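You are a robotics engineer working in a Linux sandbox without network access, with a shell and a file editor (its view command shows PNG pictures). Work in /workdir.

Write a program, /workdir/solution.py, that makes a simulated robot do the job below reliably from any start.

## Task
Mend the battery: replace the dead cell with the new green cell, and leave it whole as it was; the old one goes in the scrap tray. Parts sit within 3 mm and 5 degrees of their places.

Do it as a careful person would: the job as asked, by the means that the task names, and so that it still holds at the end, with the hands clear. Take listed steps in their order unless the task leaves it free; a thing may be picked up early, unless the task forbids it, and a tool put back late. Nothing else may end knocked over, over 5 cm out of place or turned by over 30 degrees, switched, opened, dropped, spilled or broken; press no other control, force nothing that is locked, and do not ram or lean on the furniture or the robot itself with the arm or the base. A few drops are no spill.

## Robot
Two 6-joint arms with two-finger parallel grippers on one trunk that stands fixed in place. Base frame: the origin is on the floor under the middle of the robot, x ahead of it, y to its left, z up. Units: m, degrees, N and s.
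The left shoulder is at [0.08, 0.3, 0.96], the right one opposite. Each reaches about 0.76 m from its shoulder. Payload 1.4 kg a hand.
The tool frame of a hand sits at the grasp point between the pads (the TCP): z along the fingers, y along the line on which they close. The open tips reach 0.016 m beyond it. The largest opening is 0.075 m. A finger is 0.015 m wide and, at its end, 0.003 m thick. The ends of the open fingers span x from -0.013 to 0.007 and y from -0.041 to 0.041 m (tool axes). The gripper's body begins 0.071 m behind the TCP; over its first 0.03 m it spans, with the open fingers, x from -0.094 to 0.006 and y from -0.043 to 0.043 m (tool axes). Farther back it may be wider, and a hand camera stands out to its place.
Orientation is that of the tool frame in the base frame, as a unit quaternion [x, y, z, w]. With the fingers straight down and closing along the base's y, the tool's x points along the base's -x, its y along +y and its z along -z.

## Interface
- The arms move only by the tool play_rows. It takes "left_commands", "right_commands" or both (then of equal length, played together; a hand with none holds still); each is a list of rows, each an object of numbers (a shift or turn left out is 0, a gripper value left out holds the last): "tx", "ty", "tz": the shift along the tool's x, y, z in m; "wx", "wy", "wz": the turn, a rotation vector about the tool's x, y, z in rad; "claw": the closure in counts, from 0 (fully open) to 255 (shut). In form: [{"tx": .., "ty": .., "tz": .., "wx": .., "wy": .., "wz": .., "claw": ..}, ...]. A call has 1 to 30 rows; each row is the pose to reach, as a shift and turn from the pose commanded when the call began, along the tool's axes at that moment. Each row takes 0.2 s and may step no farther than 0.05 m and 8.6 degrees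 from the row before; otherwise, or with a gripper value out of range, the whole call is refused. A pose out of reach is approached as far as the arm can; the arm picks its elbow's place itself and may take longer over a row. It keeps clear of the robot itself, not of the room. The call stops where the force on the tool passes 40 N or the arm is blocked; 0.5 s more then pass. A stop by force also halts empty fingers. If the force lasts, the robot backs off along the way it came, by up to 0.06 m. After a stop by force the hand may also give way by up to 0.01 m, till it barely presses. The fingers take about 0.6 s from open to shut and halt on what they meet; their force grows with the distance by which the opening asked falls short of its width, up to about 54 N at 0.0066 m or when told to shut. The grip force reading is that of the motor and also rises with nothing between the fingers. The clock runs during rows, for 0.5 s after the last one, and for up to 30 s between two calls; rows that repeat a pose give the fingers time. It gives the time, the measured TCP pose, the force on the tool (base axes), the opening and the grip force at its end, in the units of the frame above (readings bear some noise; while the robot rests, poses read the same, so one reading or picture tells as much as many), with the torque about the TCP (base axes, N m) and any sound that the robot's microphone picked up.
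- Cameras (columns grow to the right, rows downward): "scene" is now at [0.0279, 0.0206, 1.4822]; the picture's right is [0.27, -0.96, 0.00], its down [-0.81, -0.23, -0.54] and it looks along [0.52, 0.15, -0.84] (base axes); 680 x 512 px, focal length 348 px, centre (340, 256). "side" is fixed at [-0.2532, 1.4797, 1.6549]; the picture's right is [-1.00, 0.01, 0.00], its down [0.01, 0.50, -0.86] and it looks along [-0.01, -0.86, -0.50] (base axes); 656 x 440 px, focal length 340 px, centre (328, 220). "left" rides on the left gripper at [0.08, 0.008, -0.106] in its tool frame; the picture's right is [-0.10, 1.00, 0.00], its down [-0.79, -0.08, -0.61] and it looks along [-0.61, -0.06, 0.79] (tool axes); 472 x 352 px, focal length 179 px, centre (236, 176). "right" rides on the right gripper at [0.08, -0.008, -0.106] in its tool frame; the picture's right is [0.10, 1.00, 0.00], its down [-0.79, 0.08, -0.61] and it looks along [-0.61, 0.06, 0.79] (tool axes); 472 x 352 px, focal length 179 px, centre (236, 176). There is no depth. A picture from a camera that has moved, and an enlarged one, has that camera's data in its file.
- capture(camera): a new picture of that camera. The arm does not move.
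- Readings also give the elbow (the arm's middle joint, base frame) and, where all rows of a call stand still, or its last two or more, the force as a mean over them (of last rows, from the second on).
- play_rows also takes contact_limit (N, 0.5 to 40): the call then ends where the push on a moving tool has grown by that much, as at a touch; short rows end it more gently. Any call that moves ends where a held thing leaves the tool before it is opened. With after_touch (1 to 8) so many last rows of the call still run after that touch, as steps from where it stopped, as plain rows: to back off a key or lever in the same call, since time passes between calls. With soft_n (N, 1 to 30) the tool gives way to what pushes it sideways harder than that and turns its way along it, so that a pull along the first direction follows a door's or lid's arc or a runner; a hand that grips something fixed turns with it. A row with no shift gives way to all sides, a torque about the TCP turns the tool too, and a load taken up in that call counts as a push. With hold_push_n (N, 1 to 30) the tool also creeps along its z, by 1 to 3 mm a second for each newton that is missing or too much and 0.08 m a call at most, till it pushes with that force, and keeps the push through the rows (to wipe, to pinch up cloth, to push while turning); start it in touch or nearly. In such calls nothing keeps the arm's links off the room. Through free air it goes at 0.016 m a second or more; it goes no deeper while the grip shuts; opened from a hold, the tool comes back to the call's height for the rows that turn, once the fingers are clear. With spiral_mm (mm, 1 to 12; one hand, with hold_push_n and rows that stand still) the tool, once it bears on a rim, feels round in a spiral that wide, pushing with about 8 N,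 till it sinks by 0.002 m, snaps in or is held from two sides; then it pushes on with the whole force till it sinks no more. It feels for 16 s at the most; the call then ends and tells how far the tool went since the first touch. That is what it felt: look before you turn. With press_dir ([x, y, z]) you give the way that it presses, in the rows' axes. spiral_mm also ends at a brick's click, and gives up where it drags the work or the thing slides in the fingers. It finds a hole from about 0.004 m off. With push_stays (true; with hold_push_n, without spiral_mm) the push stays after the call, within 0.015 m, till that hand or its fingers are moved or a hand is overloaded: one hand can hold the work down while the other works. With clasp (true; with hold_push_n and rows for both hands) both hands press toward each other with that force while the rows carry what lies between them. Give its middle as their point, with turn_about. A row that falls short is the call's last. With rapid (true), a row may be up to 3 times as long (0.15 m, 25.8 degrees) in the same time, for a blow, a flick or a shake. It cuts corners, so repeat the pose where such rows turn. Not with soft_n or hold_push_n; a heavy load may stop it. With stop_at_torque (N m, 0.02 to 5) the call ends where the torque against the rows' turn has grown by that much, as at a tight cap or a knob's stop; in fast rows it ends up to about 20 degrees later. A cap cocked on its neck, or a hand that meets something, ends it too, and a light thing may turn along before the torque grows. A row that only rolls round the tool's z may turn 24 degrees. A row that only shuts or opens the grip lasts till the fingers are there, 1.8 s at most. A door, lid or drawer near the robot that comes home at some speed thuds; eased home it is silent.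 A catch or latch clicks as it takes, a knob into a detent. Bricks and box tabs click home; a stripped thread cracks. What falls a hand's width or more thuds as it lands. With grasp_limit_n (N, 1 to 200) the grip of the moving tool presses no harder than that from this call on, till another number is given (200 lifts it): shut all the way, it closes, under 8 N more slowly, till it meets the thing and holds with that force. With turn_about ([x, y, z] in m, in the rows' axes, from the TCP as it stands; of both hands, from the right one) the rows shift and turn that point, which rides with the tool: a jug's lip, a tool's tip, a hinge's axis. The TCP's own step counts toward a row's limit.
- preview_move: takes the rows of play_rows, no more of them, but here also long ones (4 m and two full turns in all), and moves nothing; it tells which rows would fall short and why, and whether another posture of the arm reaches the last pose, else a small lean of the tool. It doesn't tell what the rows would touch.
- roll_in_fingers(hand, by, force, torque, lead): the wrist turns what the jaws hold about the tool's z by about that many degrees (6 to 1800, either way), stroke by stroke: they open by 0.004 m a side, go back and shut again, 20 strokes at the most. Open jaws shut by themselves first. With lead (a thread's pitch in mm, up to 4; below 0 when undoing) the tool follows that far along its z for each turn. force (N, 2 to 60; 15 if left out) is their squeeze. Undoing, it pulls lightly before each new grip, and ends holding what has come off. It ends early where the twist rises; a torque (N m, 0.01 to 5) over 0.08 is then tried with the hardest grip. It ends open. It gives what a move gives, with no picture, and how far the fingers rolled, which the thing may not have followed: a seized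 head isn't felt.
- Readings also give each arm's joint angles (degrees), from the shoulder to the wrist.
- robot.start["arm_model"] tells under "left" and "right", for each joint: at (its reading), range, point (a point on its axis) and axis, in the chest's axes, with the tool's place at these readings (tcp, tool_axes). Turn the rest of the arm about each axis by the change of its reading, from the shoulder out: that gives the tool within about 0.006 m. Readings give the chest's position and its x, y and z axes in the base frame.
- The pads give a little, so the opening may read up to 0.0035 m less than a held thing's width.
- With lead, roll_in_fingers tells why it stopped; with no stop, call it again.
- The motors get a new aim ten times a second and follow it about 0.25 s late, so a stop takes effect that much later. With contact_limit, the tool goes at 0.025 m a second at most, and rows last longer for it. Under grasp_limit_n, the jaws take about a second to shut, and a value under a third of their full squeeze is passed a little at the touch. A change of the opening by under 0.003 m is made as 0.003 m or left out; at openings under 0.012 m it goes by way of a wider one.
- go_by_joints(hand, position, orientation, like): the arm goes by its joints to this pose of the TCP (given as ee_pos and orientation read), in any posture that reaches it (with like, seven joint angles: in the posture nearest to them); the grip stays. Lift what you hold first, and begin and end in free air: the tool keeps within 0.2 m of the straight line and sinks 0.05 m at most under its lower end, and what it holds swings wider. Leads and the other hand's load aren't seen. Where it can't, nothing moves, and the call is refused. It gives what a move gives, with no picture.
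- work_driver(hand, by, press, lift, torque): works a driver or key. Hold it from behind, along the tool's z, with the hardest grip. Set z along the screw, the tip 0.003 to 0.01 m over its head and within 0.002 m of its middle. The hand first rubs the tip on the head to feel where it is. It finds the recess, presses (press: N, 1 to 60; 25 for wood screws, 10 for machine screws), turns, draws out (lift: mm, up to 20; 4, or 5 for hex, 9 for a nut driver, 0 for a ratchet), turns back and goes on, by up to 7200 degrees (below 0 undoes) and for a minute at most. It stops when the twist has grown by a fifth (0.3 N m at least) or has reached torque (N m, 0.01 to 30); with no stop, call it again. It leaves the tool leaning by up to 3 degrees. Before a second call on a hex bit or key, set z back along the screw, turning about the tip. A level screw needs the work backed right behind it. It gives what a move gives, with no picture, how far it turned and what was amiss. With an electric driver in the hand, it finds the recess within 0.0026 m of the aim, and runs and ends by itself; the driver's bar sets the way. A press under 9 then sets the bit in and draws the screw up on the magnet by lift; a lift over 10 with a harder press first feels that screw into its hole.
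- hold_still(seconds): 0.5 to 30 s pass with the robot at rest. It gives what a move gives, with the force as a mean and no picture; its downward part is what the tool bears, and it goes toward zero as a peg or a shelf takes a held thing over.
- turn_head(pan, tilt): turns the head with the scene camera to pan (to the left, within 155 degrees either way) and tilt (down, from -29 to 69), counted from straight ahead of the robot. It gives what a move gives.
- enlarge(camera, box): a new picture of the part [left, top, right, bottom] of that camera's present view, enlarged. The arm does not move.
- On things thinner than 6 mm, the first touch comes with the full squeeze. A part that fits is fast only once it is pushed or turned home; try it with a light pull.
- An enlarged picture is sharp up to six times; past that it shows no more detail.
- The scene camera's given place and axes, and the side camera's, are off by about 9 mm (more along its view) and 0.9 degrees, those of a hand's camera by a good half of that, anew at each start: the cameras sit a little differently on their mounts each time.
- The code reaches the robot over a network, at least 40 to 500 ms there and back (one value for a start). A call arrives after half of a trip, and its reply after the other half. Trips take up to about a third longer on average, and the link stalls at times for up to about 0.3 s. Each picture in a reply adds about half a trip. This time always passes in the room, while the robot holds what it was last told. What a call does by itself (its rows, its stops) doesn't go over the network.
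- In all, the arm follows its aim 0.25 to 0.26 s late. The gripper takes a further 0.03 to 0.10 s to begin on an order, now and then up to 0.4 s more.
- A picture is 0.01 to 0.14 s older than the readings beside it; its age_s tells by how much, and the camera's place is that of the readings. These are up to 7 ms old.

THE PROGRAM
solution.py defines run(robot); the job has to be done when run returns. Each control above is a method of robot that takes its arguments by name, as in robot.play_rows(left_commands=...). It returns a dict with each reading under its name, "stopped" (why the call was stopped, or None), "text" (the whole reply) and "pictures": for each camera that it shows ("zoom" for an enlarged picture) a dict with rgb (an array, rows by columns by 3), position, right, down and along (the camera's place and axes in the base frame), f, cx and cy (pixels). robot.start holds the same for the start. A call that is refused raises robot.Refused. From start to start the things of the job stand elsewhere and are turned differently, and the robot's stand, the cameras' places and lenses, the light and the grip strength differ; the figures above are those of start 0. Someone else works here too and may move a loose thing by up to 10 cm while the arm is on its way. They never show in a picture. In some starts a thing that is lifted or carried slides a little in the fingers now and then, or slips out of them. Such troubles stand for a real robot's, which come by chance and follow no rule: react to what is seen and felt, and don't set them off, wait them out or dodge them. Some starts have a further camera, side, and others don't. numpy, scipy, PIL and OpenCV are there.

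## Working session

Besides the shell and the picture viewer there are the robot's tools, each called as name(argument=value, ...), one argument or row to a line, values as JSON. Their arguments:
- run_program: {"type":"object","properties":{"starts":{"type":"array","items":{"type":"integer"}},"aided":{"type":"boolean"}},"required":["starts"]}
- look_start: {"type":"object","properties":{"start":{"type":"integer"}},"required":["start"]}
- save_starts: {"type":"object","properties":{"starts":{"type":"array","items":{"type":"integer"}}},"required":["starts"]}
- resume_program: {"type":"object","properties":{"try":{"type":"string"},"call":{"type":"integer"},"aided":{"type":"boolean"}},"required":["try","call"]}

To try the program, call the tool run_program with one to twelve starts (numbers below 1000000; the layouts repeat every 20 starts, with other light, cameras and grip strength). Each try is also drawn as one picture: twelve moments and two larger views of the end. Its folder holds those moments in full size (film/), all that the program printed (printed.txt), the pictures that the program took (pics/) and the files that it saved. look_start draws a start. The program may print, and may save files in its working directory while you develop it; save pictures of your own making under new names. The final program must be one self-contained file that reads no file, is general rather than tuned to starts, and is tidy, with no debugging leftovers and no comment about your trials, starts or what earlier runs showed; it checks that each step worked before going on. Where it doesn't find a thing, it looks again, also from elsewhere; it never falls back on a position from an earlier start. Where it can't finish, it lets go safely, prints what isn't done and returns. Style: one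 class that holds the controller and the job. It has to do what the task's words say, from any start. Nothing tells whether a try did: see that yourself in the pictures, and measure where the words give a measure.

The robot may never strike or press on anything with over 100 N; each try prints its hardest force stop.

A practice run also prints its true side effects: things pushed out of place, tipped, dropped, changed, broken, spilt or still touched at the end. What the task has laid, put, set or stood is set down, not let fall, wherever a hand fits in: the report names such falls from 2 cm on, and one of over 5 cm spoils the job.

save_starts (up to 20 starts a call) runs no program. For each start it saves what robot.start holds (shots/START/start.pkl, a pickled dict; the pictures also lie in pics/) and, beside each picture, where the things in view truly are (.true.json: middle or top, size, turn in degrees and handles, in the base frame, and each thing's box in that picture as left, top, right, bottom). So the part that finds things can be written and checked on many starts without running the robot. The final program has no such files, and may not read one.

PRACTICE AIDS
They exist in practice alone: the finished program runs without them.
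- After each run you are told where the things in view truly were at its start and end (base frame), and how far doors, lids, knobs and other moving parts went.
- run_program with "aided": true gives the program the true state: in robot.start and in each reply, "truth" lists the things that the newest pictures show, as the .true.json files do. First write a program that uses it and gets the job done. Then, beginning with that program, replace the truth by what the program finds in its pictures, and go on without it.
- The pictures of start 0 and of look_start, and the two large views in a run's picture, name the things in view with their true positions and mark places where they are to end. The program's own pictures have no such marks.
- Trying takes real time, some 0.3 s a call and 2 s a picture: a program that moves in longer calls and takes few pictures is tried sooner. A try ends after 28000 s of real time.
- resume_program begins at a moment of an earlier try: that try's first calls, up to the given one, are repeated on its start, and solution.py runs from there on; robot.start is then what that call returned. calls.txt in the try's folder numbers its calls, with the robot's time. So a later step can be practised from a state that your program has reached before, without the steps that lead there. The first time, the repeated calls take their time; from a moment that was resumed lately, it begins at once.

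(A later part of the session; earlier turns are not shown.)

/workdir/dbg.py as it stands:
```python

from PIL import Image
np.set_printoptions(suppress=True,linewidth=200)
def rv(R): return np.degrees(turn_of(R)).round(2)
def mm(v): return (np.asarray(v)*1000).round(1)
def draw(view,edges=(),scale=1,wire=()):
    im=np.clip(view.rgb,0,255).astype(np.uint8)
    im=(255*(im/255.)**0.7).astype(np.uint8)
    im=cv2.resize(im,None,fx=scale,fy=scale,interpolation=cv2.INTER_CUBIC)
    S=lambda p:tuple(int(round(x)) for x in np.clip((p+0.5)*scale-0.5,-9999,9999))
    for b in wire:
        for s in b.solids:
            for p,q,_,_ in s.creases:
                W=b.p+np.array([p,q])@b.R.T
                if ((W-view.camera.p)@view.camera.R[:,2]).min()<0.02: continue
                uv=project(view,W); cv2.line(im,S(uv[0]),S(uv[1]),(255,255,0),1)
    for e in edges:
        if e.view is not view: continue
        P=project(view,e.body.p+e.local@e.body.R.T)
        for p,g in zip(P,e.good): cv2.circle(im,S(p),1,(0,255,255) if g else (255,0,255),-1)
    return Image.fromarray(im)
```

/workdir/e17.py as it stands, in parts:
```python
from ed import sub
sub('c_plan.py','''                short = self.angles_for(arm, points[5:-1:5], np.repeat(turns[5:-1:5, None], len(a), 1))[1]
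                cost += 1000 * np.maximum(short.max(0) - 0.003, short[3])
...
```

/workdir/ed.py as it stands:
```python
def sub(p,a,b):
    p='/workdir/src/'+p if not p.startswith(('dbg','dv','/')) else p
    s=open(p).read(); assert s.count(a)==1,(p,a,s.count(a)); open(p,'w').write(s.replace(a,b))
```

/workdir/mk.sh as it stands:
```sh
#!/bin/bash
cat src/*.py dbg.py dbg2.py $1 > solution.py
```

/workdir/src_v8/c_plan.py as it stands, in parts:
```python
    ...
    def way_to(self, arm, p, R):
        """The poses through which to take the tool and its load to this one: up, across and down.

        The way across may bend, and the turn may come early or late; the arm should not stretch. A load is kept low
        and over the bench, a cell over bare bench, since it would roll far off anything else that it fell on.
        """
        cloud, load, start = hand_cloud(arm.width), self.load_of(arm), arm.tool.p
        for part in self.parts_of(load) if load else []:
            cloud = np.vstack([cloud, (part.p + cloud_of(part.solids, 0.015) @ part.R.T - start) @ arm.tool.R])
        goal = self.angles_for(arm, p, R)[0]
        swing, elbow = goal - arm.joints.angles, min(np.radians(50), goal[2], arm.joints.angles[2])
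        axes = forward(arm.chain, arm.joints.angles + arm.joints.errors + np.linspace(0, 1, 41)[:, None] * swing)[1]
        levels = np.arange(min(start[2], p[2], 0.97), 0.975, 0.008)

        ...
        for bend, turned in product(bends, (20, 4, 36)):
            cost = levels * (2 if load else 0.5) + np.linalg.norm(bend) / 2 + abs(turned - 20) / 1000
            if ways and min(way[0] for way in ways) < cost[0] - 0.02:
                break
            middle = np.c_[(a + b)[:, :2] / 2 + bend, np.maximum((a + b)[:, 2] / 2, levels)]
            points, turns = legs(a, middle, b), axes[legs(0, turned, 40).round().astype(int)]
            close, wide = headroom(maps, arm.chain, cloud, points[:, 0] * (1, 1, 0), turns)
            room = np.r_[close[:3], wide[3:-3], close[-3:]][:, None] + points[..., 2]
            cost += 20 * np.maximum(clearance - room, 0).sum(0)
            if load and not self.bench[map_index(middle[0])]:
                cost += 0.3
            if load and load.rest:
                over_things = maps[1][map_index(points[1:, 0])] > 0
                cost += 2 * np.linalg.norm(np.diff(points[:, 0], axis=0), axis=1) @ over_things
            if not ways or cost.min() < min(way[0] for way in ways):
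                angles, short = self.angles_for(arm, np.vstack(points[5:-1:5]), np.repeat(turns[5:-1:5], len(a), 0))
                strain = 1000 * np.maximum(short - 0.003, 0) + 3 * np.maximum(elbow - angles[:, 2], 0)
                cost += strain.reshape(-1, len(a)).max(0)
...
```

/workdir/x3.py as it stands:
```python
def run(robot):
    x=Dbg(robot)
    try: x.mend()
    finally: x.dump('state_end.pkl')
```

```bash
cd /workdir; grep -E "^\[(11[3-9]|12[0-1]|15[0-9]|16[01]) " runs/057_start150/log.txt | grep -v fit | cut -c1-150; grep -n "def find" -A48 src/b_core.py
```

```text
[114 148.9]        play right 2 [] p [442.9 175.5 840.3] F [0.5, -0.2, 0.5] w 0.0
[114 148.9] clasp clamp strip ('clamp strip', 'left', 0.015, 18, 0, 0)
[115 150.3]        play left 2 [] p [220.3 439.3 969.9] F [-0.2, -0.9, -0.8] w 0.032
[116 151.4]        play left 1 [] p [221.  439.3 973. ] F [-1.4, -0.4, -0.2] w 0.032
[117 154.3]        play left 10 [] p [145.9 251.9 974.8] F [0.3, -1.1, 0.8] w 0.032
[118 158.3]        play left 16 [] p [427.9 306.4 970.7] F [-1.9, 0.0, -0.6] w 0.032
[119 160.3]        play left 6 [] p [433.  304.9 845.5] F [-0.3, -0.8, 0.7] w 0.032
[152 200.2] == step done True
[152 200.2]    state [('battery', [438.3, 329.7, 740.0], -82.6), ('cover', [542.9, 306.8, 739.9], -74.8), ('clamp strip', [463.2, 497.3, 740.0], -14.9
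[153 203.9]        play left 7 [] p [474.3 493.2 977.7] F [1.9, 0.2, 1.7] w 0.0316
[154 207.5]        play left 14 [] p [165.6 347.9 973.1] F [0.6, -0.6, 0.6] w 0.0316
[155 209.7]        play left 7 [] p [217.5 435.4 971.6] F [-1.3, -1.3, -1.6] w 0.0316
[156 210.7]        play left 1 [] p [219.4 439.9 970.5] F [0.3, -1.0, -0.3] w 0.0316
[157 210.7] sort_cells
[157 210.7] plan dead cell left lean 28   -> [632.9  29.5 759.7] -17 tilt 12 True 0.4s
[157 210.7] clasp dead cell ('dead cell', 'left', 0, 28, 0, 0)
[158 213.2]        play left 2 [] p [219.5 440.  970.6] F [-0.8, 0.5, -0.2] w 0.0316
[159 216.3]        play left 11 [] p [148.9 391.  971.1] F [-0.5, -0.5, -0.7] w 0.0316
[160 219.6]        play left 12 [] p [431.  333.3 971.6] F [-2.5, -0.5, -0.4] w 0.0316
[161 221.6]        play left 6 [] p [433.9 333.9 828.9] F [-1.4, -0.8, 0.8] w 0.0316
409:    def find(self, thing):
410-        """Searches for a thing: round its last place, all over the bench with the arms away, then from elsewhere."""
411-        near = [arm for arm in self.arms if arm.aligned and not self.parked(arm)]
412-        cameras = ["scene"] + [arm.hand for arm in near]
413-        if thing.seen and (self.search_shell(thing, near[0] if near else None)
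414-                           or any(self.search(thing, camera, thing.p, 0.13, GOOD_SCORE) for camera in cameras)):
415-            return
416-        self.park(*self.arms)
417-        if self.search(thing, "scene", MAP_MIDDLE, 0.33):
418-            return
419-        for p, R in LOOKOUTS:
420-            self.travel(self.left, p, R)
421-            if self.search(thing, "left", p - 0.06 * R[:, 0], 0.2) or self.search(thing, "scene", MAP_MIDDLE, 0.45):
422-                return
423-        raise RuntimeError(f"the {thing.name} cannot be found")
424-
425-    def sort_cells(self, views):
426-        """Tells the dead cell from the green ones by its colour, and which way each cell's red band points."""
427-        ring = [(y, z) for y in (-0.005, 0, 0.005) for z in (-0.002, 0.005)]
428-
429-        def share(cell, along, colour):
430-            points, shares = cell.p + np.array([(x, *rest) for x in along for rest in ring]) @ cell.R.T, []
431-            for view in views:
432-                pixels = project(view, points)
433-                met = cast(view.camera.p, unit(points - view.camera.p), self.scene())[1]
434-                showing = inside(view, pixels) & np.isin(met, (GREEN, RED, BROWN))
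435-                shares += list(likeness(sample(view.rgb, pixels))[showing, colour])
436-            return np.mean(shares) if shares else 0.5
437-
438-        greens = np.array([share(cell, np.linspace(-0.018, 0.018, 9), GREEN) for cell in self.cells])
439-        if greens.min() > 0.4 * np.median(greens):
440-            raise RuntimeError("no cell looks dead")
441-        for cell in self.cells:
442-            if share(cell, [-0.029, -0.027, -0.025], RED) > share(cell, [0.025, 0.027, 0.029], RED) + 0.3:
443-                cell.seat = (cell.seat[0], cell.seat[1] @ about_z(180))
444-                self.put(cell, self.shell, *self.seat_of(cell), SEATED)
445-        self.dead_cell = self.cells[np.argmin(greens)]
446-        self.dead_cell.name, self.dead_cell.solids = "dead cell", cell_shape(BROWN)
447-        self.new_cell.seat = self.dead_cell.seat
```

```bash
cd /workdir; python3 - <<'EOF'
from ed import sub
sub('c_plan.py','''            cost += 20 * np.maximum(clearance - room, 0).sum(0)
''','''            from_shoulder = np.linalg.norm((points - arm.chain.points[0])[..., :2], axis=2).min(0)
            cost += 20 * np.maximum(clearance - room, 0).sum(0) + 5000 * np.maximum(0.15 - from_shoulder, 0)
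''')
sub('c_plan.py','''        The way across may bend, and the turn may come early or late; the arm should not stretch. A load is kept low
        and over the bench, a cell over bare bench, since it would roll far off anything else that it fell on.
''','''        The way across may bend, and the turn may come early or late; the arm should not stretch or fold up. A load is
        kept low and over the bench, a cell over bare bench, since it would roll far off anything else that it fell on.
''')
EOF
awk 'length>120{print FILENAME": "FNR}' src/*.py; cp sim.txt sim_prev.txt; bash simall.sh - '[0]' >/dev/null 2>&1; cut -c1-25 sim.txt | tr '\n' ';'; grep CLASH sim.txt | sed 's/OK.*CLASH//' | cut -c1-400
```

```text
0 0 OK 19s way 1s battery;1 0 OK 23s way 1s cover:l;2 0 OK 20s way 1s battery;3 0 OK 22s way 1s cover:l;4 0 OK 18s way 2s new:l>0;5 0 OK 10s way 1s battery;6 0 OK 21s way 1s battery;7 0 OK 19s way 1s battery;8 0 OK 15s way 1s battery;9 0 OK 16s way 2s battery;10 0 OK 17s way 2s batter;11 0 OK 12s way 2s new:l>;12 0 OK 15s way 1s batter;13 0 OK 17s way 1s batter;14 0 OK 22s way 1s new:l>;15 0 OK 18s way 1s batter;16 0 OK 24s way 2s new:l>;17 0 OK 10s way 2s batter;18 0 OK 18s way 1s batter;19 0 OK 13s way 1s batter;4 0  ['l::hand@[218. 456. 954.] -11 n4'] 
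9 0  ['l::hand@[209. 453. 954.] -11 n4'] 
10 0  ['ELB left None [529. 487. 810.]>[515. 480. 871.] [40. 34.]'] 
```

```bash
cd /workdir; rm -r src_v8; cp -r src src_v8; ./mk.sh x3.py
```

```text
(no output)
```

run_program(
  starts=[153,154,155,158,159,160,161,162,163,164,165,170],
)

```text
start 153: the program ran to its end; ended at 363 s after 303 calls; force stops 0; side effects: none; picture: runs/058_start153/film.png
truly, at the start (base frame, m): battery shell middle [0.543, 0.16, 0.755], turned -31.0 degrees; green cell middle [0.356, 0.156, 0.749], turned -17.0 degrees; black battery cover middle [0.53, 0.168, 0.766], turned -31.0 degrees; scrap tray top [0.435, 0.047, 0.744], turned -145.0 degrees; cradle middle [0.264, 0.228, 0.747], turned -45.0 degrees; scrap tray middle [0.435, 0.047, 0.752], turned -145.0 degrees; red controller card middle [0.224, 0.431, 0.786], turned -45.0 degrees; white dust filter middle [0.182, 0.472, 0.79], turned -45.0 degrees; red bumper middle [0.109, 0.366, 0.747], turned -45.0 degrees; fan rack middle [0.182, 0.472, 0.75], turned -45.0 degrees; yellow bumper middle [0.076, 0.399, 0.747], turned -45.0 degrees; case fan middle [0.144, 0.511, 0.781], turned -45.0 degrees; green bumper middle [0.044, 0.431, 0.747], turned -45.0 degrees; leaflet middle [0.674, 0.385, 0.873], turned -28.0 degrees
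truly, at the end (base frame, m): battery shell middle [0.543, 0.158, 0.755], turned -30.0 degrees; green cell middle [0.528, 0.161, 0.757], turned -30.0 degrees; black battery cover middle [0.53, 0.165, 0.766], turned -30.0 degrees; dead cell middle [0.439, 0.049, 0.753], turned 35.0 degrees; scrap tray top [0.435, 0.047, 0.744], turned -145.0 degrees; red controller card middle [0.224, 0.431, 0.786], turned -45.0 degrees; white dust filter middle [0.182, 0.472, 0.79], turned -45.0 degrees; case fan middle [0.144, 0.511, 0.781], turned -45.0 degrees; fan rack middle [0.182, 0.472, 0.75], turned -45.0 degrees; red bumper middle [0.109, 0.366, 0.747], turned -45.0 degrees; yellow bumper middle [0.076, 0.399, 0.747], turned -45.0 degrees; green bumper middle [0.044, 0.431, 0.747], turned -45.0 degrees; cradle middle [0.264, 0.228, 0.747], turned -45.0 degrees; drive store base middle [-0.005, 0.631, 0.814], turned -45.0 degrees; top bar middle [0.073, 0.709, 0.753], turned -45.0 degrees; scrap tray middle [0.435, 0.047, 0.752], turned -145.0 degrees
The battery is mended, and the dead cell is in the scrap tray.

start 154: the program ran to its end; ended at 357 s after 290 calls; force stops 0; side effects: none; picture: runs/058_start154/film.png
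truly, at the start (base frame, m): battery shell middle [0.39, 0.313, 0.755], turned -32.0 degrees; green cell middle [0.202, 0.307, 0.749], turned -138.0 degrees; black battery cover middle [0.378, 0.321, 0.766], turned -32.0 degrees; scrap tray top [0.538, 0.153, 0.744], turned -133.0 degrees; red controller card middle [0.224, 0.431, 0.786], turned -45.0 degrees; cradle middle [0.264, 0.228, 0.747], turned -45.0 degrees; blue bumper middle [0.141, 0.334, 0.747], turned -45.0 degrees; white dust filter middle [0.182, 0.472, 0.79], turned -45.0 degrees; fan rack middle [0.182, 0.472, 0.75], turned -45.0 degrees; case fan middle [0.144, 0.511, 0.781], turned -45.0 degrees; yellow bumper middle [0.076, 0.399, 0.747], turned -45.0 degrees; scrap tray middle [0.538, 0.153, 0.752], turned -133.0 degrees; green bumper middle [0.044, 0.431, 0.747], turned -45.0 degrees
truly, at the end (base frame, m): battery shell middle [0.391, 0.312, 0.755], turned -32.0 degrees; black battery cover middle [0.378, 0.32, 0.766], turned -32.0 degrees; dead cell middle [0.539, 0.154, 0.753], turned 47.0 degrees; scrap tray top [0.538, 0.153, 0.744], turned -133.0 degrees; red controller card middle [0.224, 0.431, 0.786], turned -45.0 degrees; white dust filter middle [0.182, 0.472, 0.79], turned -45.0 degrees; case fan middle [0.144, 0.511, 0.781], turned -45.0 degrees; fan rack middle [0.182, 0.472, 0.75], turned -45.0 degrees; yellow bumper middle [0.076, 0.399, 0.747], turned -45.0 degrees; green bumper middle [0.044, 0.431, 0.747], turned -45.0 degrees; cradle middle [0.264, 0.228, 0.747], turned -45.0 degrees; drive store base middle [-0.005, 0.631, 0.814], turned -45.0 degrees; top bar middle [0.073, 0.709, 0.753], turned -45.0 degrees; leaflet middle [0.21, 0.846, 0.873], turned -45.0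 degrees
The battery is mended, and the dead cell is in the scrap tray.

start 155: the program ran to its end; ended at 349 s after 278 calls; force stops 0; side effects: none; picture: runs/058_start155/film.png
truly, at the start (base frame, m): battery shell middle [0.497, 0.247, 0.755], turned -62.0 degrees; green cell middle [0.407, 0.146, 0.749], turned -172.0 degrees; black battery cover middle [0.49, 0.26, 0.766], turned -62.0 degrees; scrap tray top [0.628, -0.072, 0.744], turned -45.0 degrees; cradle middle [0.334, 0.228, 0.747], turned -45.0 degrees; red controller card middle [0.294, 0.431, 0.786], turned -45.0 degrees; blue bumper middle [0.212, 0.334, 0.747], turned -45.0 degrees; red bumper middle [0.18, 0.366, 0.747], turned -45.0 degrees; white dust filter middle [0.253, 0.472, 0.79], turned -45.0 degrees; yellow bumper middle [0.147, 0.399, 0.747], turned -45.0 degrees; fan rack middle [0.253, 0.472, 0.75], turned -45.0 degrees; case fan middle [0.215, 0.511, 0.781], turned -45.0 degrees; green bumper middle [0.115, 0.431, 0.747], turned -45.0 degrees; scrap tray middle [0.628, -0.072, 0.752], turned -45.0 degrees
truly, at the end (base frame, m): battery shell middle [0.493, 0.245, 0.755], turned -61.0 degrees; green cell middle [0.481, 0.256, 0.757], turned -61.0 degrees; black battery cover middle [0.485, 0.259, 0.766], turned -61.0 degrees; dead cell middle [0.618, -0.065, 0.753], turned -31.0 degrees; scrap tray top [0.628, -0.072, 0.744], turned -45.0 degrees; red controller card middle [0.294, 0.431, 0.786], turned -45.0 degrees; white dust filter middle [0.253, 0.472, 0.79], turned -45.0 degrees; case fan middle [0.215, 0.511, 0.781], turned -45.0 degrees; fan rack middle [0.253, 0.472, 0.75], turned -45.0 degrees; yellow bumper middle [0.147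, 0.399, 0.747], turned -45.0 degrees; red bumper middle [0.18, 0.366, 0.747], turned -45.0 degrees; green bumper middle [0.115, 0.431, 0.747], turned -45.0 degrees; blue bumper middle [0.212, 0.334, 0.747], turned -45.0 degrees; drive store base middle [0.066, 0.631, 0.814], turned -45.0 degrees; cradle middle [0.334, 0.228, 0.747], turned -45.0 degrees; top bar middle [0.144, 0.709, 0.753], turned -45.0 degrees
The battery is mended, and the dead cell is in the scrap tray.

start 158: the program ran to its end; ended at 349 s after 316 calls; force stops 0; side effects: none; picture: runs/058_start158/film.png
truly, at the start (base frame, m): battery shell middle [0.516, 0.221, 0.755], turned -55.0 degrees; green cell middle [0.416, 0.089, 0.749], turned 4.0 degrees; black battery cover middle [0.507, 0.234, 0.766], turned -55.0 degrees; scrap tray top [0.628, -0.072, 0.744], turned -45.0 degrees; cradle middle [0.334, 0.228, 0.747], turned -45.0 degrees; red controller card middle [0.294, 0.431, 0.786], turned -45.0 degrees; blue bumper middle [0.212, 0.334, 0.747], turned -45.0 degrees; white dust filter middle [0.253, 0.472, 0.79], turned -45.0 degrees; red bumper middle [0.18, 0.366, 0.747], turned -45.0 degrees; fan rack middle [0.253, 0.472, 0.75], turned -45.0 degrees; case fan middle [0.215, 0.511, 0.781], turned -45.0 degrees; yellow bumper middle [0.147, 0.399, 0.747], turned -45.0 degrees; green bumper middle [0.115, 0.431, 0.747], turned -45.0 degrees; leaflet middle [0.721, 0.358, 0.873], turned -58.0 degrees; scrap tray middle [0.628, -0.072, 0.752], turned -45.0 degrees
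truly, at the end (base frame, m): battery shell middle [0.519, 0.216, 0.755], turned -55.0 degrees; green cell middle [0.506, 0.224, 0.757], turned -55.0 degrees; black battery cover middle [0.511, 0.228, 0.766], turned -55.0 degrees; dead cell middle [0.62, -0.063, 0.753], turned -45.0 degrees; scrap tray top [0.628, -0.072, 0.744], turned -45.0 degrees; red controller card middle [0.294, 0.431, 0.786], turned -45.0 degrees; white dust filter middle [0.253, 0.472, 0.79], turned -45.0 degrees; case fan middle [0.215, 0.511, 0.781], turned -45.0 degrees; fan rack middle [0.253, 0.472, 0.75], turned -45.0 degrees; red bumper middle [0.18, 0.366, 0.747], turned -45.0 degrees; yellow bumper middle [0.147, 0.399, 0.747], turned -45.0 degrees; blue bumper middle [0.212, 0.334, 0.747], turned -45.0 degrees; green bumper middle [0.115, 0.431, 0.747], turned -45.0 degrees; cradle middle [0.334, 0.228, 0.747], turned -45.0 degrees; drive store base middle [0.066, 0.631, 0.814], turned -45.0 degrees; top bar middle [0.144, 0.709, 0.753], turned -45.0 degrees
Trouble: the cover is not where it should be
The battery is mended, and the dead cell is in the scrap tray.

start 159: the program ran to its end; ended at 354 s after 301 calls; force stops 0; side effects: none; picture: runs/058_start159/film.png
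truly, at the start (base frame, m): battery shell middle [0.464, 0.268, 0.755], turned -40.0 degrees; green cell middle [0.317, 0.169, 0.749], turned 95.0 degrees; black battery cover middle [0.453, 0.278, 0.766], turned -40.0 degrees; scrap tray top [0.653, -0.01, 0.744], turned 134.0 degrees; red controller card middle [0.33, 0.396, 0.786], turned -45.0 degrees; blue bumper middle [0.247, 0.298, 0.747], turned -45.0 degrees; red bumper middle [0.215, 0.331, 0.747], turned -45.0 degrees; white dust filter middle [0.289, 0.437, 0.79], turned -45.0 degrees; yellow bumper middle [0.182, 0.363, 0.747], turned -45.0 degrees; case fan middle [0.25, 0.475, 0.781], turned -45.0 degrees; green bumper middle [0.15, 0.396, 0.747], turned -45.0 degrees; fan rack middle [0.289, 0.437, 0.75], turned -45.0 degrees; cradle middle [0.37, 0.193, 0.747], turned -45.0 degrees; drive store base middle [0.101, 0.596, 0.814], turned -45.0 degrees; top bar middle [0.179, 0.674, 0.753], turned -45.0 degrees; scrap tray middle [0.653, -0.01, 0.752], turned 134.0 degrees
truly, at the end (base frame, m): battery shell middle [0.464, 0.265, 0.755], turned -39.0 degrees; green cell middle [0.449, 0.27, 0.757], turned -39.0 degrees; black battery cover middle [0.452, 0.275, 0.766], turned -39.0 degrees; dead cell middle [0.647, -0.002, 0.753], turned -15.0 degrees; scrap tray top [0.653, -0.01, 0.744], turned 134.0 degrees; case fan middle [0.25, 0.475, 0.781], turned -45.0 degrees; white dust filter middle [0.289, 0.437, 0.79], turned -45.0 degrees; red controller card middle [0.33, 0.396, 0.786], turned -45.0 degrees; green bumper middle [0.15, 0.396, 0.747], turned -45.0 degrees; yellow bumper middle [0.182, 0.363, 0.747], turned -45.0 degrees; fan rack middle [0.289, 0.437, 0.75], turned -45.0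 degrees; red bumper middle [0.215, 0.331, 0.747], turned -45.0 degrees; blue bumper middle [0.247, 0.298, 0.747], turned -45.0 degrees; drive store base middle [0.101, 0.596, 0.814], turned -45.0 degrees; top bar middle [0.179, 0.674, 0.753], turned -45.0 degrees; cradle middle [0.37, 0.193, 0.747], turned -45.0 degrees
Trouble: the clamp strip is not where it should be
The battery is mended, and the dead cell is in the scrap tray.

start 160: the program ran to its end; ended at 466 s after 311 calls; force stops 0; side effects: none; picture: runs/058_start160/film.png
truly, at the start (base frame, m): battery shell middle [0.487, 0.237, 0.755], turned -25.0 degrees; green cell middle [0.381, 0.15, 0.749], turned 66.0 degrees; black battery cover middle [0.473, 0.244, 0.766], turned -25.0 degrees; scrap tray top [0.64, 0.035, 0.744], turned 90.0 degrees; red controller card middle [0.294, 0.431, 0.786], turned -45.0 degrees; white dust filter middle [0.253, 0.472, 0.79], turned -45.0 degrees; blue bumper middle [0.212, 0.334, 0.747], turned -45.0 degrees; cradle middle [0.334, 0.228, 0.747], turned -45.0 degrees; fan rack middle [0.253, 0.472, 0.75], turned -45.0 degrees; red bumper middle [0.18, 0.366, 0.747], turned -45.0 degrees; case fan middle [0.215, 0.511, 0.781], turned -45.0 degrees; yellow bumper middle [0.147, 0.399, 0.747], turned -45.0 degrees; green bumper middle [0.115, 0.431, 0.747], turned -45.0 degrees; scrap tray middle [0.64, 0.035, 0.752], turned 90.0 degrees; drive store base middle [0.066, 0.631, 0.814], turned -45.0 degrees
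truly, at the end (base frame, m): battery shell middle [0.489, 0.24, 0.755], turned -25.0 degrees; green cell middle [0.473, 0.241, 0.757], turned -25.0 degrees; black battery cover middle [0.475, 0.246, 0.766], turned -25.0 degrees; dead cell middle [0.641, 0.02, 0.753], turned 46.0 degrees; scrap tray top [0.64, 0.035, 0.744], turned 90.0 degrees; red controller card middle [0.294, 0.431, 0.786], turned -45.0 degrees; white dust filter middle [0.253, 0.472, 0.79], turned -45.0 degrees; case fan middle [0.215, 0.511, 0.781], turned -45.0 degrees; fan rack middle [0.253, 0.472, 0.75], turned -45.0 degrees; yellow bumper middle [0.147, 0.399, 0.747], turned -45.0 degrees; red bumper middle [0.18, 0.366, 0.747], turned -45.0 degrees; green bumper middle [0.115, 0.431, 0.747], turned -45.0 degrees; blue bumper middle [0.212, 0.334, 0.747], turned -45.0 degrees; cradle middle [0.334, 0.228, 0.747], turned -45.0 degrees; drive store base middle [0.066, 0.631, 0.814], turned -45.0 degrees; top bar middle [0.144, 0.709, 0.753], turned -45.0 degrees
The battery is mended, and the dead cell is in the scrap tray.

start 161: the program ran to its end; ended at 315 s after 244 calls; force stops 0; side effects: none; picture: runs/058_start161/film.png
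truly, at the start (base frame, m): battery shell middle [0.494, 0.2, 0.755], turned -82.0 degrees; green cell middle [0.403, 0.065, 0.749], turned 177.0 degrees; black battery cover middle [0.492, 0.215, 0.766], turned -82.0 degrees; scrap tray top [0.588, -0.014, 0.744], turned -19.0 degrees; red controller card middle [0.259, 0.396, 0.786], turned -45.0 degrees; white dust filter middle [0.218, 0.437, 0.79], turned -45.0 degrees; cradle middle [0.299, 0.193, 0.747], turned -45.0 degrees; blue bumper middle [0.177, 0.298, 0.747], turned -45.0 degrees; fan rack middle [0.218, 0.437, 0.75], turned -45.0 degrees; case fan middle [0.18, 0.475, 0.781], turned -45.0 degrees; yellow bumper middle [0.112, 0.363, 0.747], turned -45.0 degrees; green bumper middle [0.079, 0.396, 0.747], turned -45.0 degrees; scrap tray middle [0.588, -0.014, 0.752], turned -19.0 degrees; leaflet middle [0.791, 0.251, 0.873], turned -43.0 degrees
truly, at the end (base frame, m): battery shell middle [0.493, 0.218, 0.755], turned -79.0 degrees; green cell middle [0.485, 0.231, 0.757], turned -79.0 degrees; black battery cover middle [0.49, 0.233, 0.766], turned -79.0 degrees; dead cell middle [0.592, -0.021, 0.753], turned -34.0 degrees; scrap tray top [0.588, -0.015, 0.744], turned -19.0 degrees; white dust filter middle [0.218, 0.437, 0.79], turned -45.0 degrees; red controller card middle [0.259, 0.396, 0.786], turned -45.0 degrees; case fan middle [0.18, 0.475, 0.781], turned -45.0 degrees; fan rack middle [0.218, 0.437, 0.75], turned -45.0 degrees; yellow bumper middle [0.112, 0.363, 0.747], turned -45.0 degrees; green bumper middle [0.079, 0.396, 0.747], turned -45.0 degrees; blue bumper middle [0.177, 0.298, 0.747], turned -45.0 degrees; drive store base middle [0.03, 0.596, 0.814], turned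 -45.0 degrees; top bar middle [0.108, 0.674, 0.753], turned -45.0 degrees; cradle middle [0.299, 0.193, 0.747], turned -45.0 degrees; leaflet middle [0.245, 0.811, 0.873], turned -45.0 degrees
Trouble: the new cell is not where it should be
The battery is mended, and the dead cell is in the scrap tray.

start 162: the program ran to its end; ended at 432 s after 351 calls; force stops 0; side effects: none; picture: runs/058_start162/film.png
truly, at the start (base frame, m): battery shell middle [0.485, 0.209, 0.755], turned -16.0 degrees; green cell middle [0.344, 0.119, 0.752], turned 145.0 degrees; black battery cover middle [0.471, 0.213, 0.766], turned -16.0 degrees; scrap tray top [0.407, 0.047, 0.744], turned 43.0 degrees; red controller card middle [0.259, 0.396, 0.786], turned -45.0 degrees; cradle middle [0.296, 0.168, 0.747], turned -50.0 degrees; blue bumper middle [0.177, 0.298, 0.747], turned -45.0 degrees; scrap tray middle [0.407, 0.047, 0.752], turned 43.0 degrees; white dust filter middle [0.218, 0.437, 0.79], turned -45.0 degrees; fan rack middle [0.218, 0.437, 0.75], turned -45.0 degrees; yellow bumper middle [0.112, 0.363, 0.747], turned -45.0 degrees; case fan middle [0.18, 0.475, 0.781], turned -45.0 degrees; green bumper middle [0.079, 0.396, 0.747], turned -45.0 degrees; leaflet middle [0.716, 0.284, 0.873], turned -44.0 degrees
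truly, at the end (base frame, m): battery shell middle [0.484, 0.203, 0.755], turned -16.0 degrees; green cell middle [0.468, 0.202, 0.757], turned -16.0 degrees; black battery cover middle [0.47, 0.207, 0.766], turned -16.0 degrees; dead cell middle [0.41, 0.047, 0.753], turned 43.0 degrees; scrap tray top [0.407, 0.047, 0.744], turned 43.0 degrees; red controller card middle [0.259, 0.396, 0.786], turned -45.0 degrees; white dust filter middle [0.218, 0.437, 0.79], turned -45.0 degrees; case fan middle [0.18, 0.475, 0.781], turned -45.0 degrees; fan rack middle [0.218, 0.437, 0.75], turned -45.0 degrees; yellow bumper middle [0.112, 0.363, 0.747], turned -45.0 degrees; blue bumper middle [0.177, 0.298, 0.747], turned -45.0 degrees; green bumper middle [0.079, 0.396, 0.747], turned -45.0 degrees; drive store base middle [0.03, 0.596, 0.814], turned -45.0 degrees; top bar middle [0.108, 0.674, 0.753], turned -45.0 degrees; cradle middle [0.296, 0.169, 0.747], turned -49.0 degrees; leaflet middle [0.245, 0.811, 0.873], turned -45.0 degrees
Trouble: the scrap tray is not where it should be
Trouble: the new cell slipped out of the fingers
Trouble: the new cell is not where it should be
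The battery is mended, and the dead cell is in the scrap tray.

start 163: the program ran to its end; ended at 331 s after 237 calls; force stops 0; side effects: none; picture: runs/058_start163/film.png
truly, at the start (base frame, m): battery shell middle [0.441, 0.044, 0.755], turned -59.0 degrees; green cell middle [0.527, 0.114, 0.749], turned 15.0 degrees; black battery cover middle [0.434, 0.057, 0.766], turned -59.0 degrees; scrap tray top [0.593, -0.107, 0.744], turned -45.0 degrees; cradle middle [0.299, 0.193, 0.747], turned -45.0 degrees; red controller card middle [0.259, 0.396, 0.786], turned -45.0 degrees; blue bumper middle [0.177, 0.298, 0.747], turned -45.0 degrees; red bumper middle [0.144, 0.331, 0.747], turned -45.0 degrees; white dust filter middle [0.218, 0.437, 0.79], turned -45.0 degrees; fan rack middle [0.218, 0.437, 0.75], turned -45.0 degrees; yellow bumper middle [0.112, 0.363, 0.747], turned -45.0 degrees; case fan middle [0.18, 0.475, 0.781], turned -45.0 degrees; leaflet middle [0.728, 0.304, 0.873], turned -60.0 degrees; green bumper middle [0.079, 0.396, 0.747], turned -45.0 degrees; scrap tray middle [0.593, -0.107, 0.752], turned -45.0 degrees
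truly, at the end (base frame, m): battery shell middle [0.445, 0.055, 0.755], turned -58.0 degrees; green cell middle [0.432, 0.065, 0.757], turned -58.0 degrees; black battery cover middle [0.437, 0.068, 0.766], turned -58.0 degrees; dead cell middle [0.596, -0.113, 0.753], turned 150.0 degrees; scrap tray top [0.593, -0.109, 0.744], turned -45.0 degrees; red controller card middle [0.259, 0.396, 0.786], turned -45.0 degrees; white dust filter middle [0.218, 0.437, 0.79], turned -45.0 degrees; case fan middle [0.18, 0.475, 0.781], turned -45.0 degrees; fan rack middle [0.218, 0.437, 0.75], turned -45.0 degrees; red bumper middle [0.144, 0.331, 0.747], turned -45.0 degrees; yellow bumper middle [0.112, 0.363, 0.747], turned -45.0 degrees; blue bumper middle [0.177, 0.298, 0.747], turned -45.0 degrees; green bumper middle [0.079, 0.396, 0.747], turned -45.0 degrees; black knurled nut middle [0.018, 0.441, 0.748], turned -45.0 degrees; drive store base middle [0.03, 0.596, 0.814], turned -45.0 degrees; cradle middle [0.297, 0.195, 0.747], turned -44.0 degrees
Trouble: the battery is not where it should be
The battery is mended, and the dead cell is in the scrap tray.

start 164: the program ran to its end; ended at 380 s after 334 calls; force stops 0; side effects: none; picture: runs/058_start164/film.png
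truly, at the start (base frame, m): battery shell middle [0.509, 0.28, 0.755], turned -26.0 degrees; green cell middle [0.42, 0.152, 0.749], turned -10.0 degrees; black battery cover middle [0.496, 0.287, 0.766], turned -26.0 degrees; scrap tray top [0.499, 0.03, 0.744], turned 108.0 degrees; red controller card middle [0.294, 0.431, 0.786], turned -45.0 degrees; blue bumper middle [0.212, 0.334, 0.747], turned -45.0 degrees; cradle middle [0.334, 0.228, 0.747], turned -45.0 degrees; red bumper middle [0.18, 0.366, 0.747], turned -45.0 degrees; white dust filter middle [0.253, 0.472, 0.79], turned -45.0 degrees; yellow bumper middle [0.147, 0.399, 0.747], turned -45.0 degrees; scrap tray middle [0.499, 0.03, 0.752], turned 108.0 degrees; fan rack middle [0.253, 0.472, 0.75], turned -45.0 degrees; case fan middle [0.215, 0.511, 0.781], turned -45.0 degrees; green bumper middle [0.115, 0.431, 0.747], turned -45.0 degrees
truly, at the end (base frame, m): battery shell middle [0.51, 0.28, 0.755], turned -26.0 degrees; green cell middle [0.494, 0.282, 0.757], turned -26.0 degrees; black battery cover middle [0.497, 0.287, 0.766], turned -26.0 degrees; dead cell middle [0.499, 0.03, 0.753], turned -72.0 degrees; scrap tray top [0.499, 0.03, 0.744], turned 108.0 degrees; red controller card middle [0.294, 0.431, 0.786], turned -45.0 degrees; white dust filter middle [0.253, 0.472, 0.79], turned -45.0 degrees; case fan middle [0.215, 0.511, 0.781], turned -45.0 degrees; fan rack middle [0.253, 0.472, 0.75], turned -45.0 degrees; yellow bumper middle [0.147, 0.399, 0.747], turned -45.0 degrees; red bumper middle [0.18, 0.366, 0.747], turned -45.0 degrees; green bumper middle [0.115, 0.431, 0.747], turned -45.0 degrees; blue bumper middle [0.212, 0.334, 0.747], turned -45.0 degrees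; drive store base middle [0.066, 0.631, 0.814], turned -45.0 degrees; cradle middle [0.334, 0.228, 0.747], turned -45.0 degrees; top bar middle [0.144, 0.709, 0.753], turned -45.0 degrees
The battery is mended, and the dead cell is in the scrap tray.

start 165: the program ran to its end; ended at 337 s after 288 calls; force stops 0; side effects: none; picture: runs/058_start165/film.png
truly, at the start (base frame, m): battery shell middle [0.492, 0.226, 0.755], turned -51.0 degrees; green cell middle [0.34, 0.167, 0.753], turned -140.0 degrees; black battery cover middle [0.483, 0.237, 0.766], turned -51.0 degrees; scrap tray top [0.647, 0.059, 0.744], turned -165.0 degrees; red controller card middle [0.365, 0.361, 0.786], turned -45.0 degrees; white dust filter middle [0.324, 0.402, 0.79], turned -45.0 degrees; red bumper middle [0.25, 0.296, 0.747], turned -45.0 degrees; blue bumper middle [0.283, 0.263, 0.747], turned -45.0 degrees; case fan middle [0.286, 0.44, 0.781], turned -45.0 degrees; yellow bumper middle [0.218, 0.328, 0.747], turned -45.0 degrees; fan rack middle [0.324, 0.402, 0.75], turned -45.0 degrees; green bumper middle [0.185, 0.361, 0.747], turned -45.0 degrees; cradle middle [0.385, 0.187, 0.747], turned -57.0 degrees; drive store base middle [0.136, 0.561, 0.814], turned -45.0 degrees; top bar middle [0.214, 0.639, 0.753], turned -45.0 degrees; leaflet middle [0.677, 0.331, 0.873], turned -46.0 degrees
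truly, at the end (base frame, m): battery shell middle [0.499, 0.228, 0.755], turned -52.0 degrees; green cell middle [0.486, 0.236, 0.757], turned -52.0 degrees; black battery cover middle [0.489, 0.239, 0.766], turned -52.0 degrees; dead cell middle [0.652, 0.058, 0.753], turned -15.0 degrees; scrap tray top [0.647, 0.059, 0.744], turned -165.0 degrees; case fan middle [0.286, 0.44, 0.781], turned -45.0 degrees; white dust filter middle [0.324, 0.402, 0.79], turned -45.0 degrees; green bumper middle [0.185, 0.361, 0.747], turned -45.0 degrees; red controller card middle [0.365, 0.361, 0.786], turned -45.0 degrees; yellow bumper middle [0.218, 0.328, 0.747], turned -45.0 degrees; fan rack middle [0.324, 0.402, 0.75], turned -45.0 degrees; red bumper middle [0.25, 0.296, 0.747], turned -45.0 degrees; drive store base middle [0.136, 0.561, 0.814], turned -45.0 degrees; blue bumper middle [0.283, 0.263, 0.747], turned -45.0 degrees; top bar middle [0.214, 0.639, 0.753], turned -45.0 degrees; cradle middle [0.385, 0.187, 0.747], turned -57.0 degrees
The battery is mended, and the dead cell is in the scrap tray.

start 170: the program ran to its end; ended at 395 s after 290 calls; force stops 0; side effects: none; picture: runs/058_start170/film.png
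truly, at the start (base frame, m): battery shell middle [0.507, 0.261, 0.755], turned -35.0 degrees; green cell middle [0.438, 0.086, 0.749], turned 63.0 degrees; black battery cover middle [0.494, 0.27, 0.766], turned -35.0 degrees; scrap tray top [0.622, 0.024, 0.744], turned -2.0 degrees; cradle middle [0.334, 0.228, 0.747], turned -45.0 degrees; red controller card middle [0.294, 0.431, 0.786], turned -45.0 degrees; blue bumper middle [0.212, 0.334, 0.747], turned -45.0 degrees; red bumper middle [0.18, 0.366, 0.747], turned -45.0 degrees; white dust filter middle [0.253, 0.472, 0.79], turned -45.0 degrees; yellow bumper middle [0.147, 0.399, 0.747], turned -45.0 degrees; fan rack middle [0.253, 0.472, 0.75], turned -45.0 degrees; case fan middle [0.215, 0.511, 0.781], turned -45.0 degrees; green bumper middle [0.115, 0.431, 0.747], turned -45.0 degrees; black knurled nut middle [0.053, 0.476, 0.748], turned -45.0 degrees; scrap tray middle [0.622, 0.024, 0.752], turned -2.0 degrees
truly, at the end (base frame, m): battery shell middle [0.505, 0.266, 0.755], turned -35.0 degrees; green cell middle [0.489, 0.271, 0.757], turned -35.0 degrees; black battery cover middle [0.493, 0.275, 0.766], turned -35.0 degrees; dead cell middle [0.622, 0.016, 0.753], turned -17.0 degrees; scrap tray top [0.622, 0.024, 0.744], turned -2.0 degrees; white dust filter middle [0.253, 0.472, 0.79], turned -45.0 degrees; red controller card middle [0.294, 0.431, 0.786], turned -45.0 degrees; case fan middle [0.215, 0.511, 0.781], turned -45.0 degrees; fan rack middle [0.253, 0.472, 0.75], turned -45.0 degrees; yellow bumper middle [0.147, 0.399, 0.747], turned -45.0 degrees; red bumper middle [0.18, 0.366, 0.747], turned -45.0 degrees; green bumper middle [0.115, 0.431, 0.747], turned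 -45.0 degrees; blue bumper middle [0.212, 0.334, 0.747], turned -45.0 degrees; black knurled nut middle [0.053, 0.476, 0.748], turned -45.0 degrees; drive store base middle [0.066, 0.631, 0.814], turned -45.0 degrees; cradle middle [0.334, 0.228, 0.747], turned -45.0 degrees
The battery is mended, and the dead cell is in the scrap tray.
```

```bash
cd /workdir; cat src/*.py x0.py > solution.py; cp solution.py final_v8.py; wc -l solution.py; grep -n -E "open\(|pickle|Dbg|truth|import " solution.py; awk 'length>120{print FNR}' solution.py; grep -n "#" solution.py | grep -v -- "-----" | cut -c1-170; python3 -c "import ast;ast.parse(open('solution.py').read());print('ok')"; tail -8 solution.py
```

```text
1621 solution.py
7:from functools import cache
8:from itertools import combinations, product
9:from types import SimpleNamespace
11:import cv2
12:import numpy as np
13:from scipy.ndimage import distance_transform_edt
14:from scipy.spatial import ConvexHull
15:from scipy.spatial.transform import Rotation as Rot
19:# ANY stands for a mirror or an unknown background: whatever differs from its neighbour. OTHER only hides things.
22:# Per colour: mean and spread of log(R/G) and of log(B/G), then the range of brightness.
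528:# How far a frame may be from where it is thought to be: three shifts in mm, three turns in degrees.
540:# Where the parts sit in the shell, and where the right hand holds it down: on top of the connector.
545:# How the parts are handled. rest: the height of the origin when lying; waist: that of the grasp over the origin;
546:# pinch: how far past the TCP that point lies; opening and breadth: the fingers' gap before and in the grasp;
547:# span: how far off its middle it can be held; hover: the height from which it goes straight into its seat;
548:# pushes: what to try in turn till it is home; pull: where along it, and at what lean, it comes out of its catches.
558:# The hands' poses out of the way, and the left hand's when it searches the bench.
561:# Margins round other things in m, and what it costs a hand to come within each.
563:# Shares of a thing's outline that have to be found for it to count as seen, and as clearly seen.
1179:        clearance = 0.028 if load is self.cover else 0.016  # The tall cover can slide far down in the fingers.
1320:        if "pop" in self.sounds:  # The part by which the battery is held has sprung its catches.
1565:                    self.least_score = max(self.least_score - 0.1, 0.25)  # It was only hard to see.
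ok
                self.stand_down()
                print("Not done: " + "; ".join(name for name, _ in steps[number:]))
                return
        print("The battery is mended, and the dead cell is in the scrap tray.")


def run(robot):
    BatteryMender(robot).mend()
```

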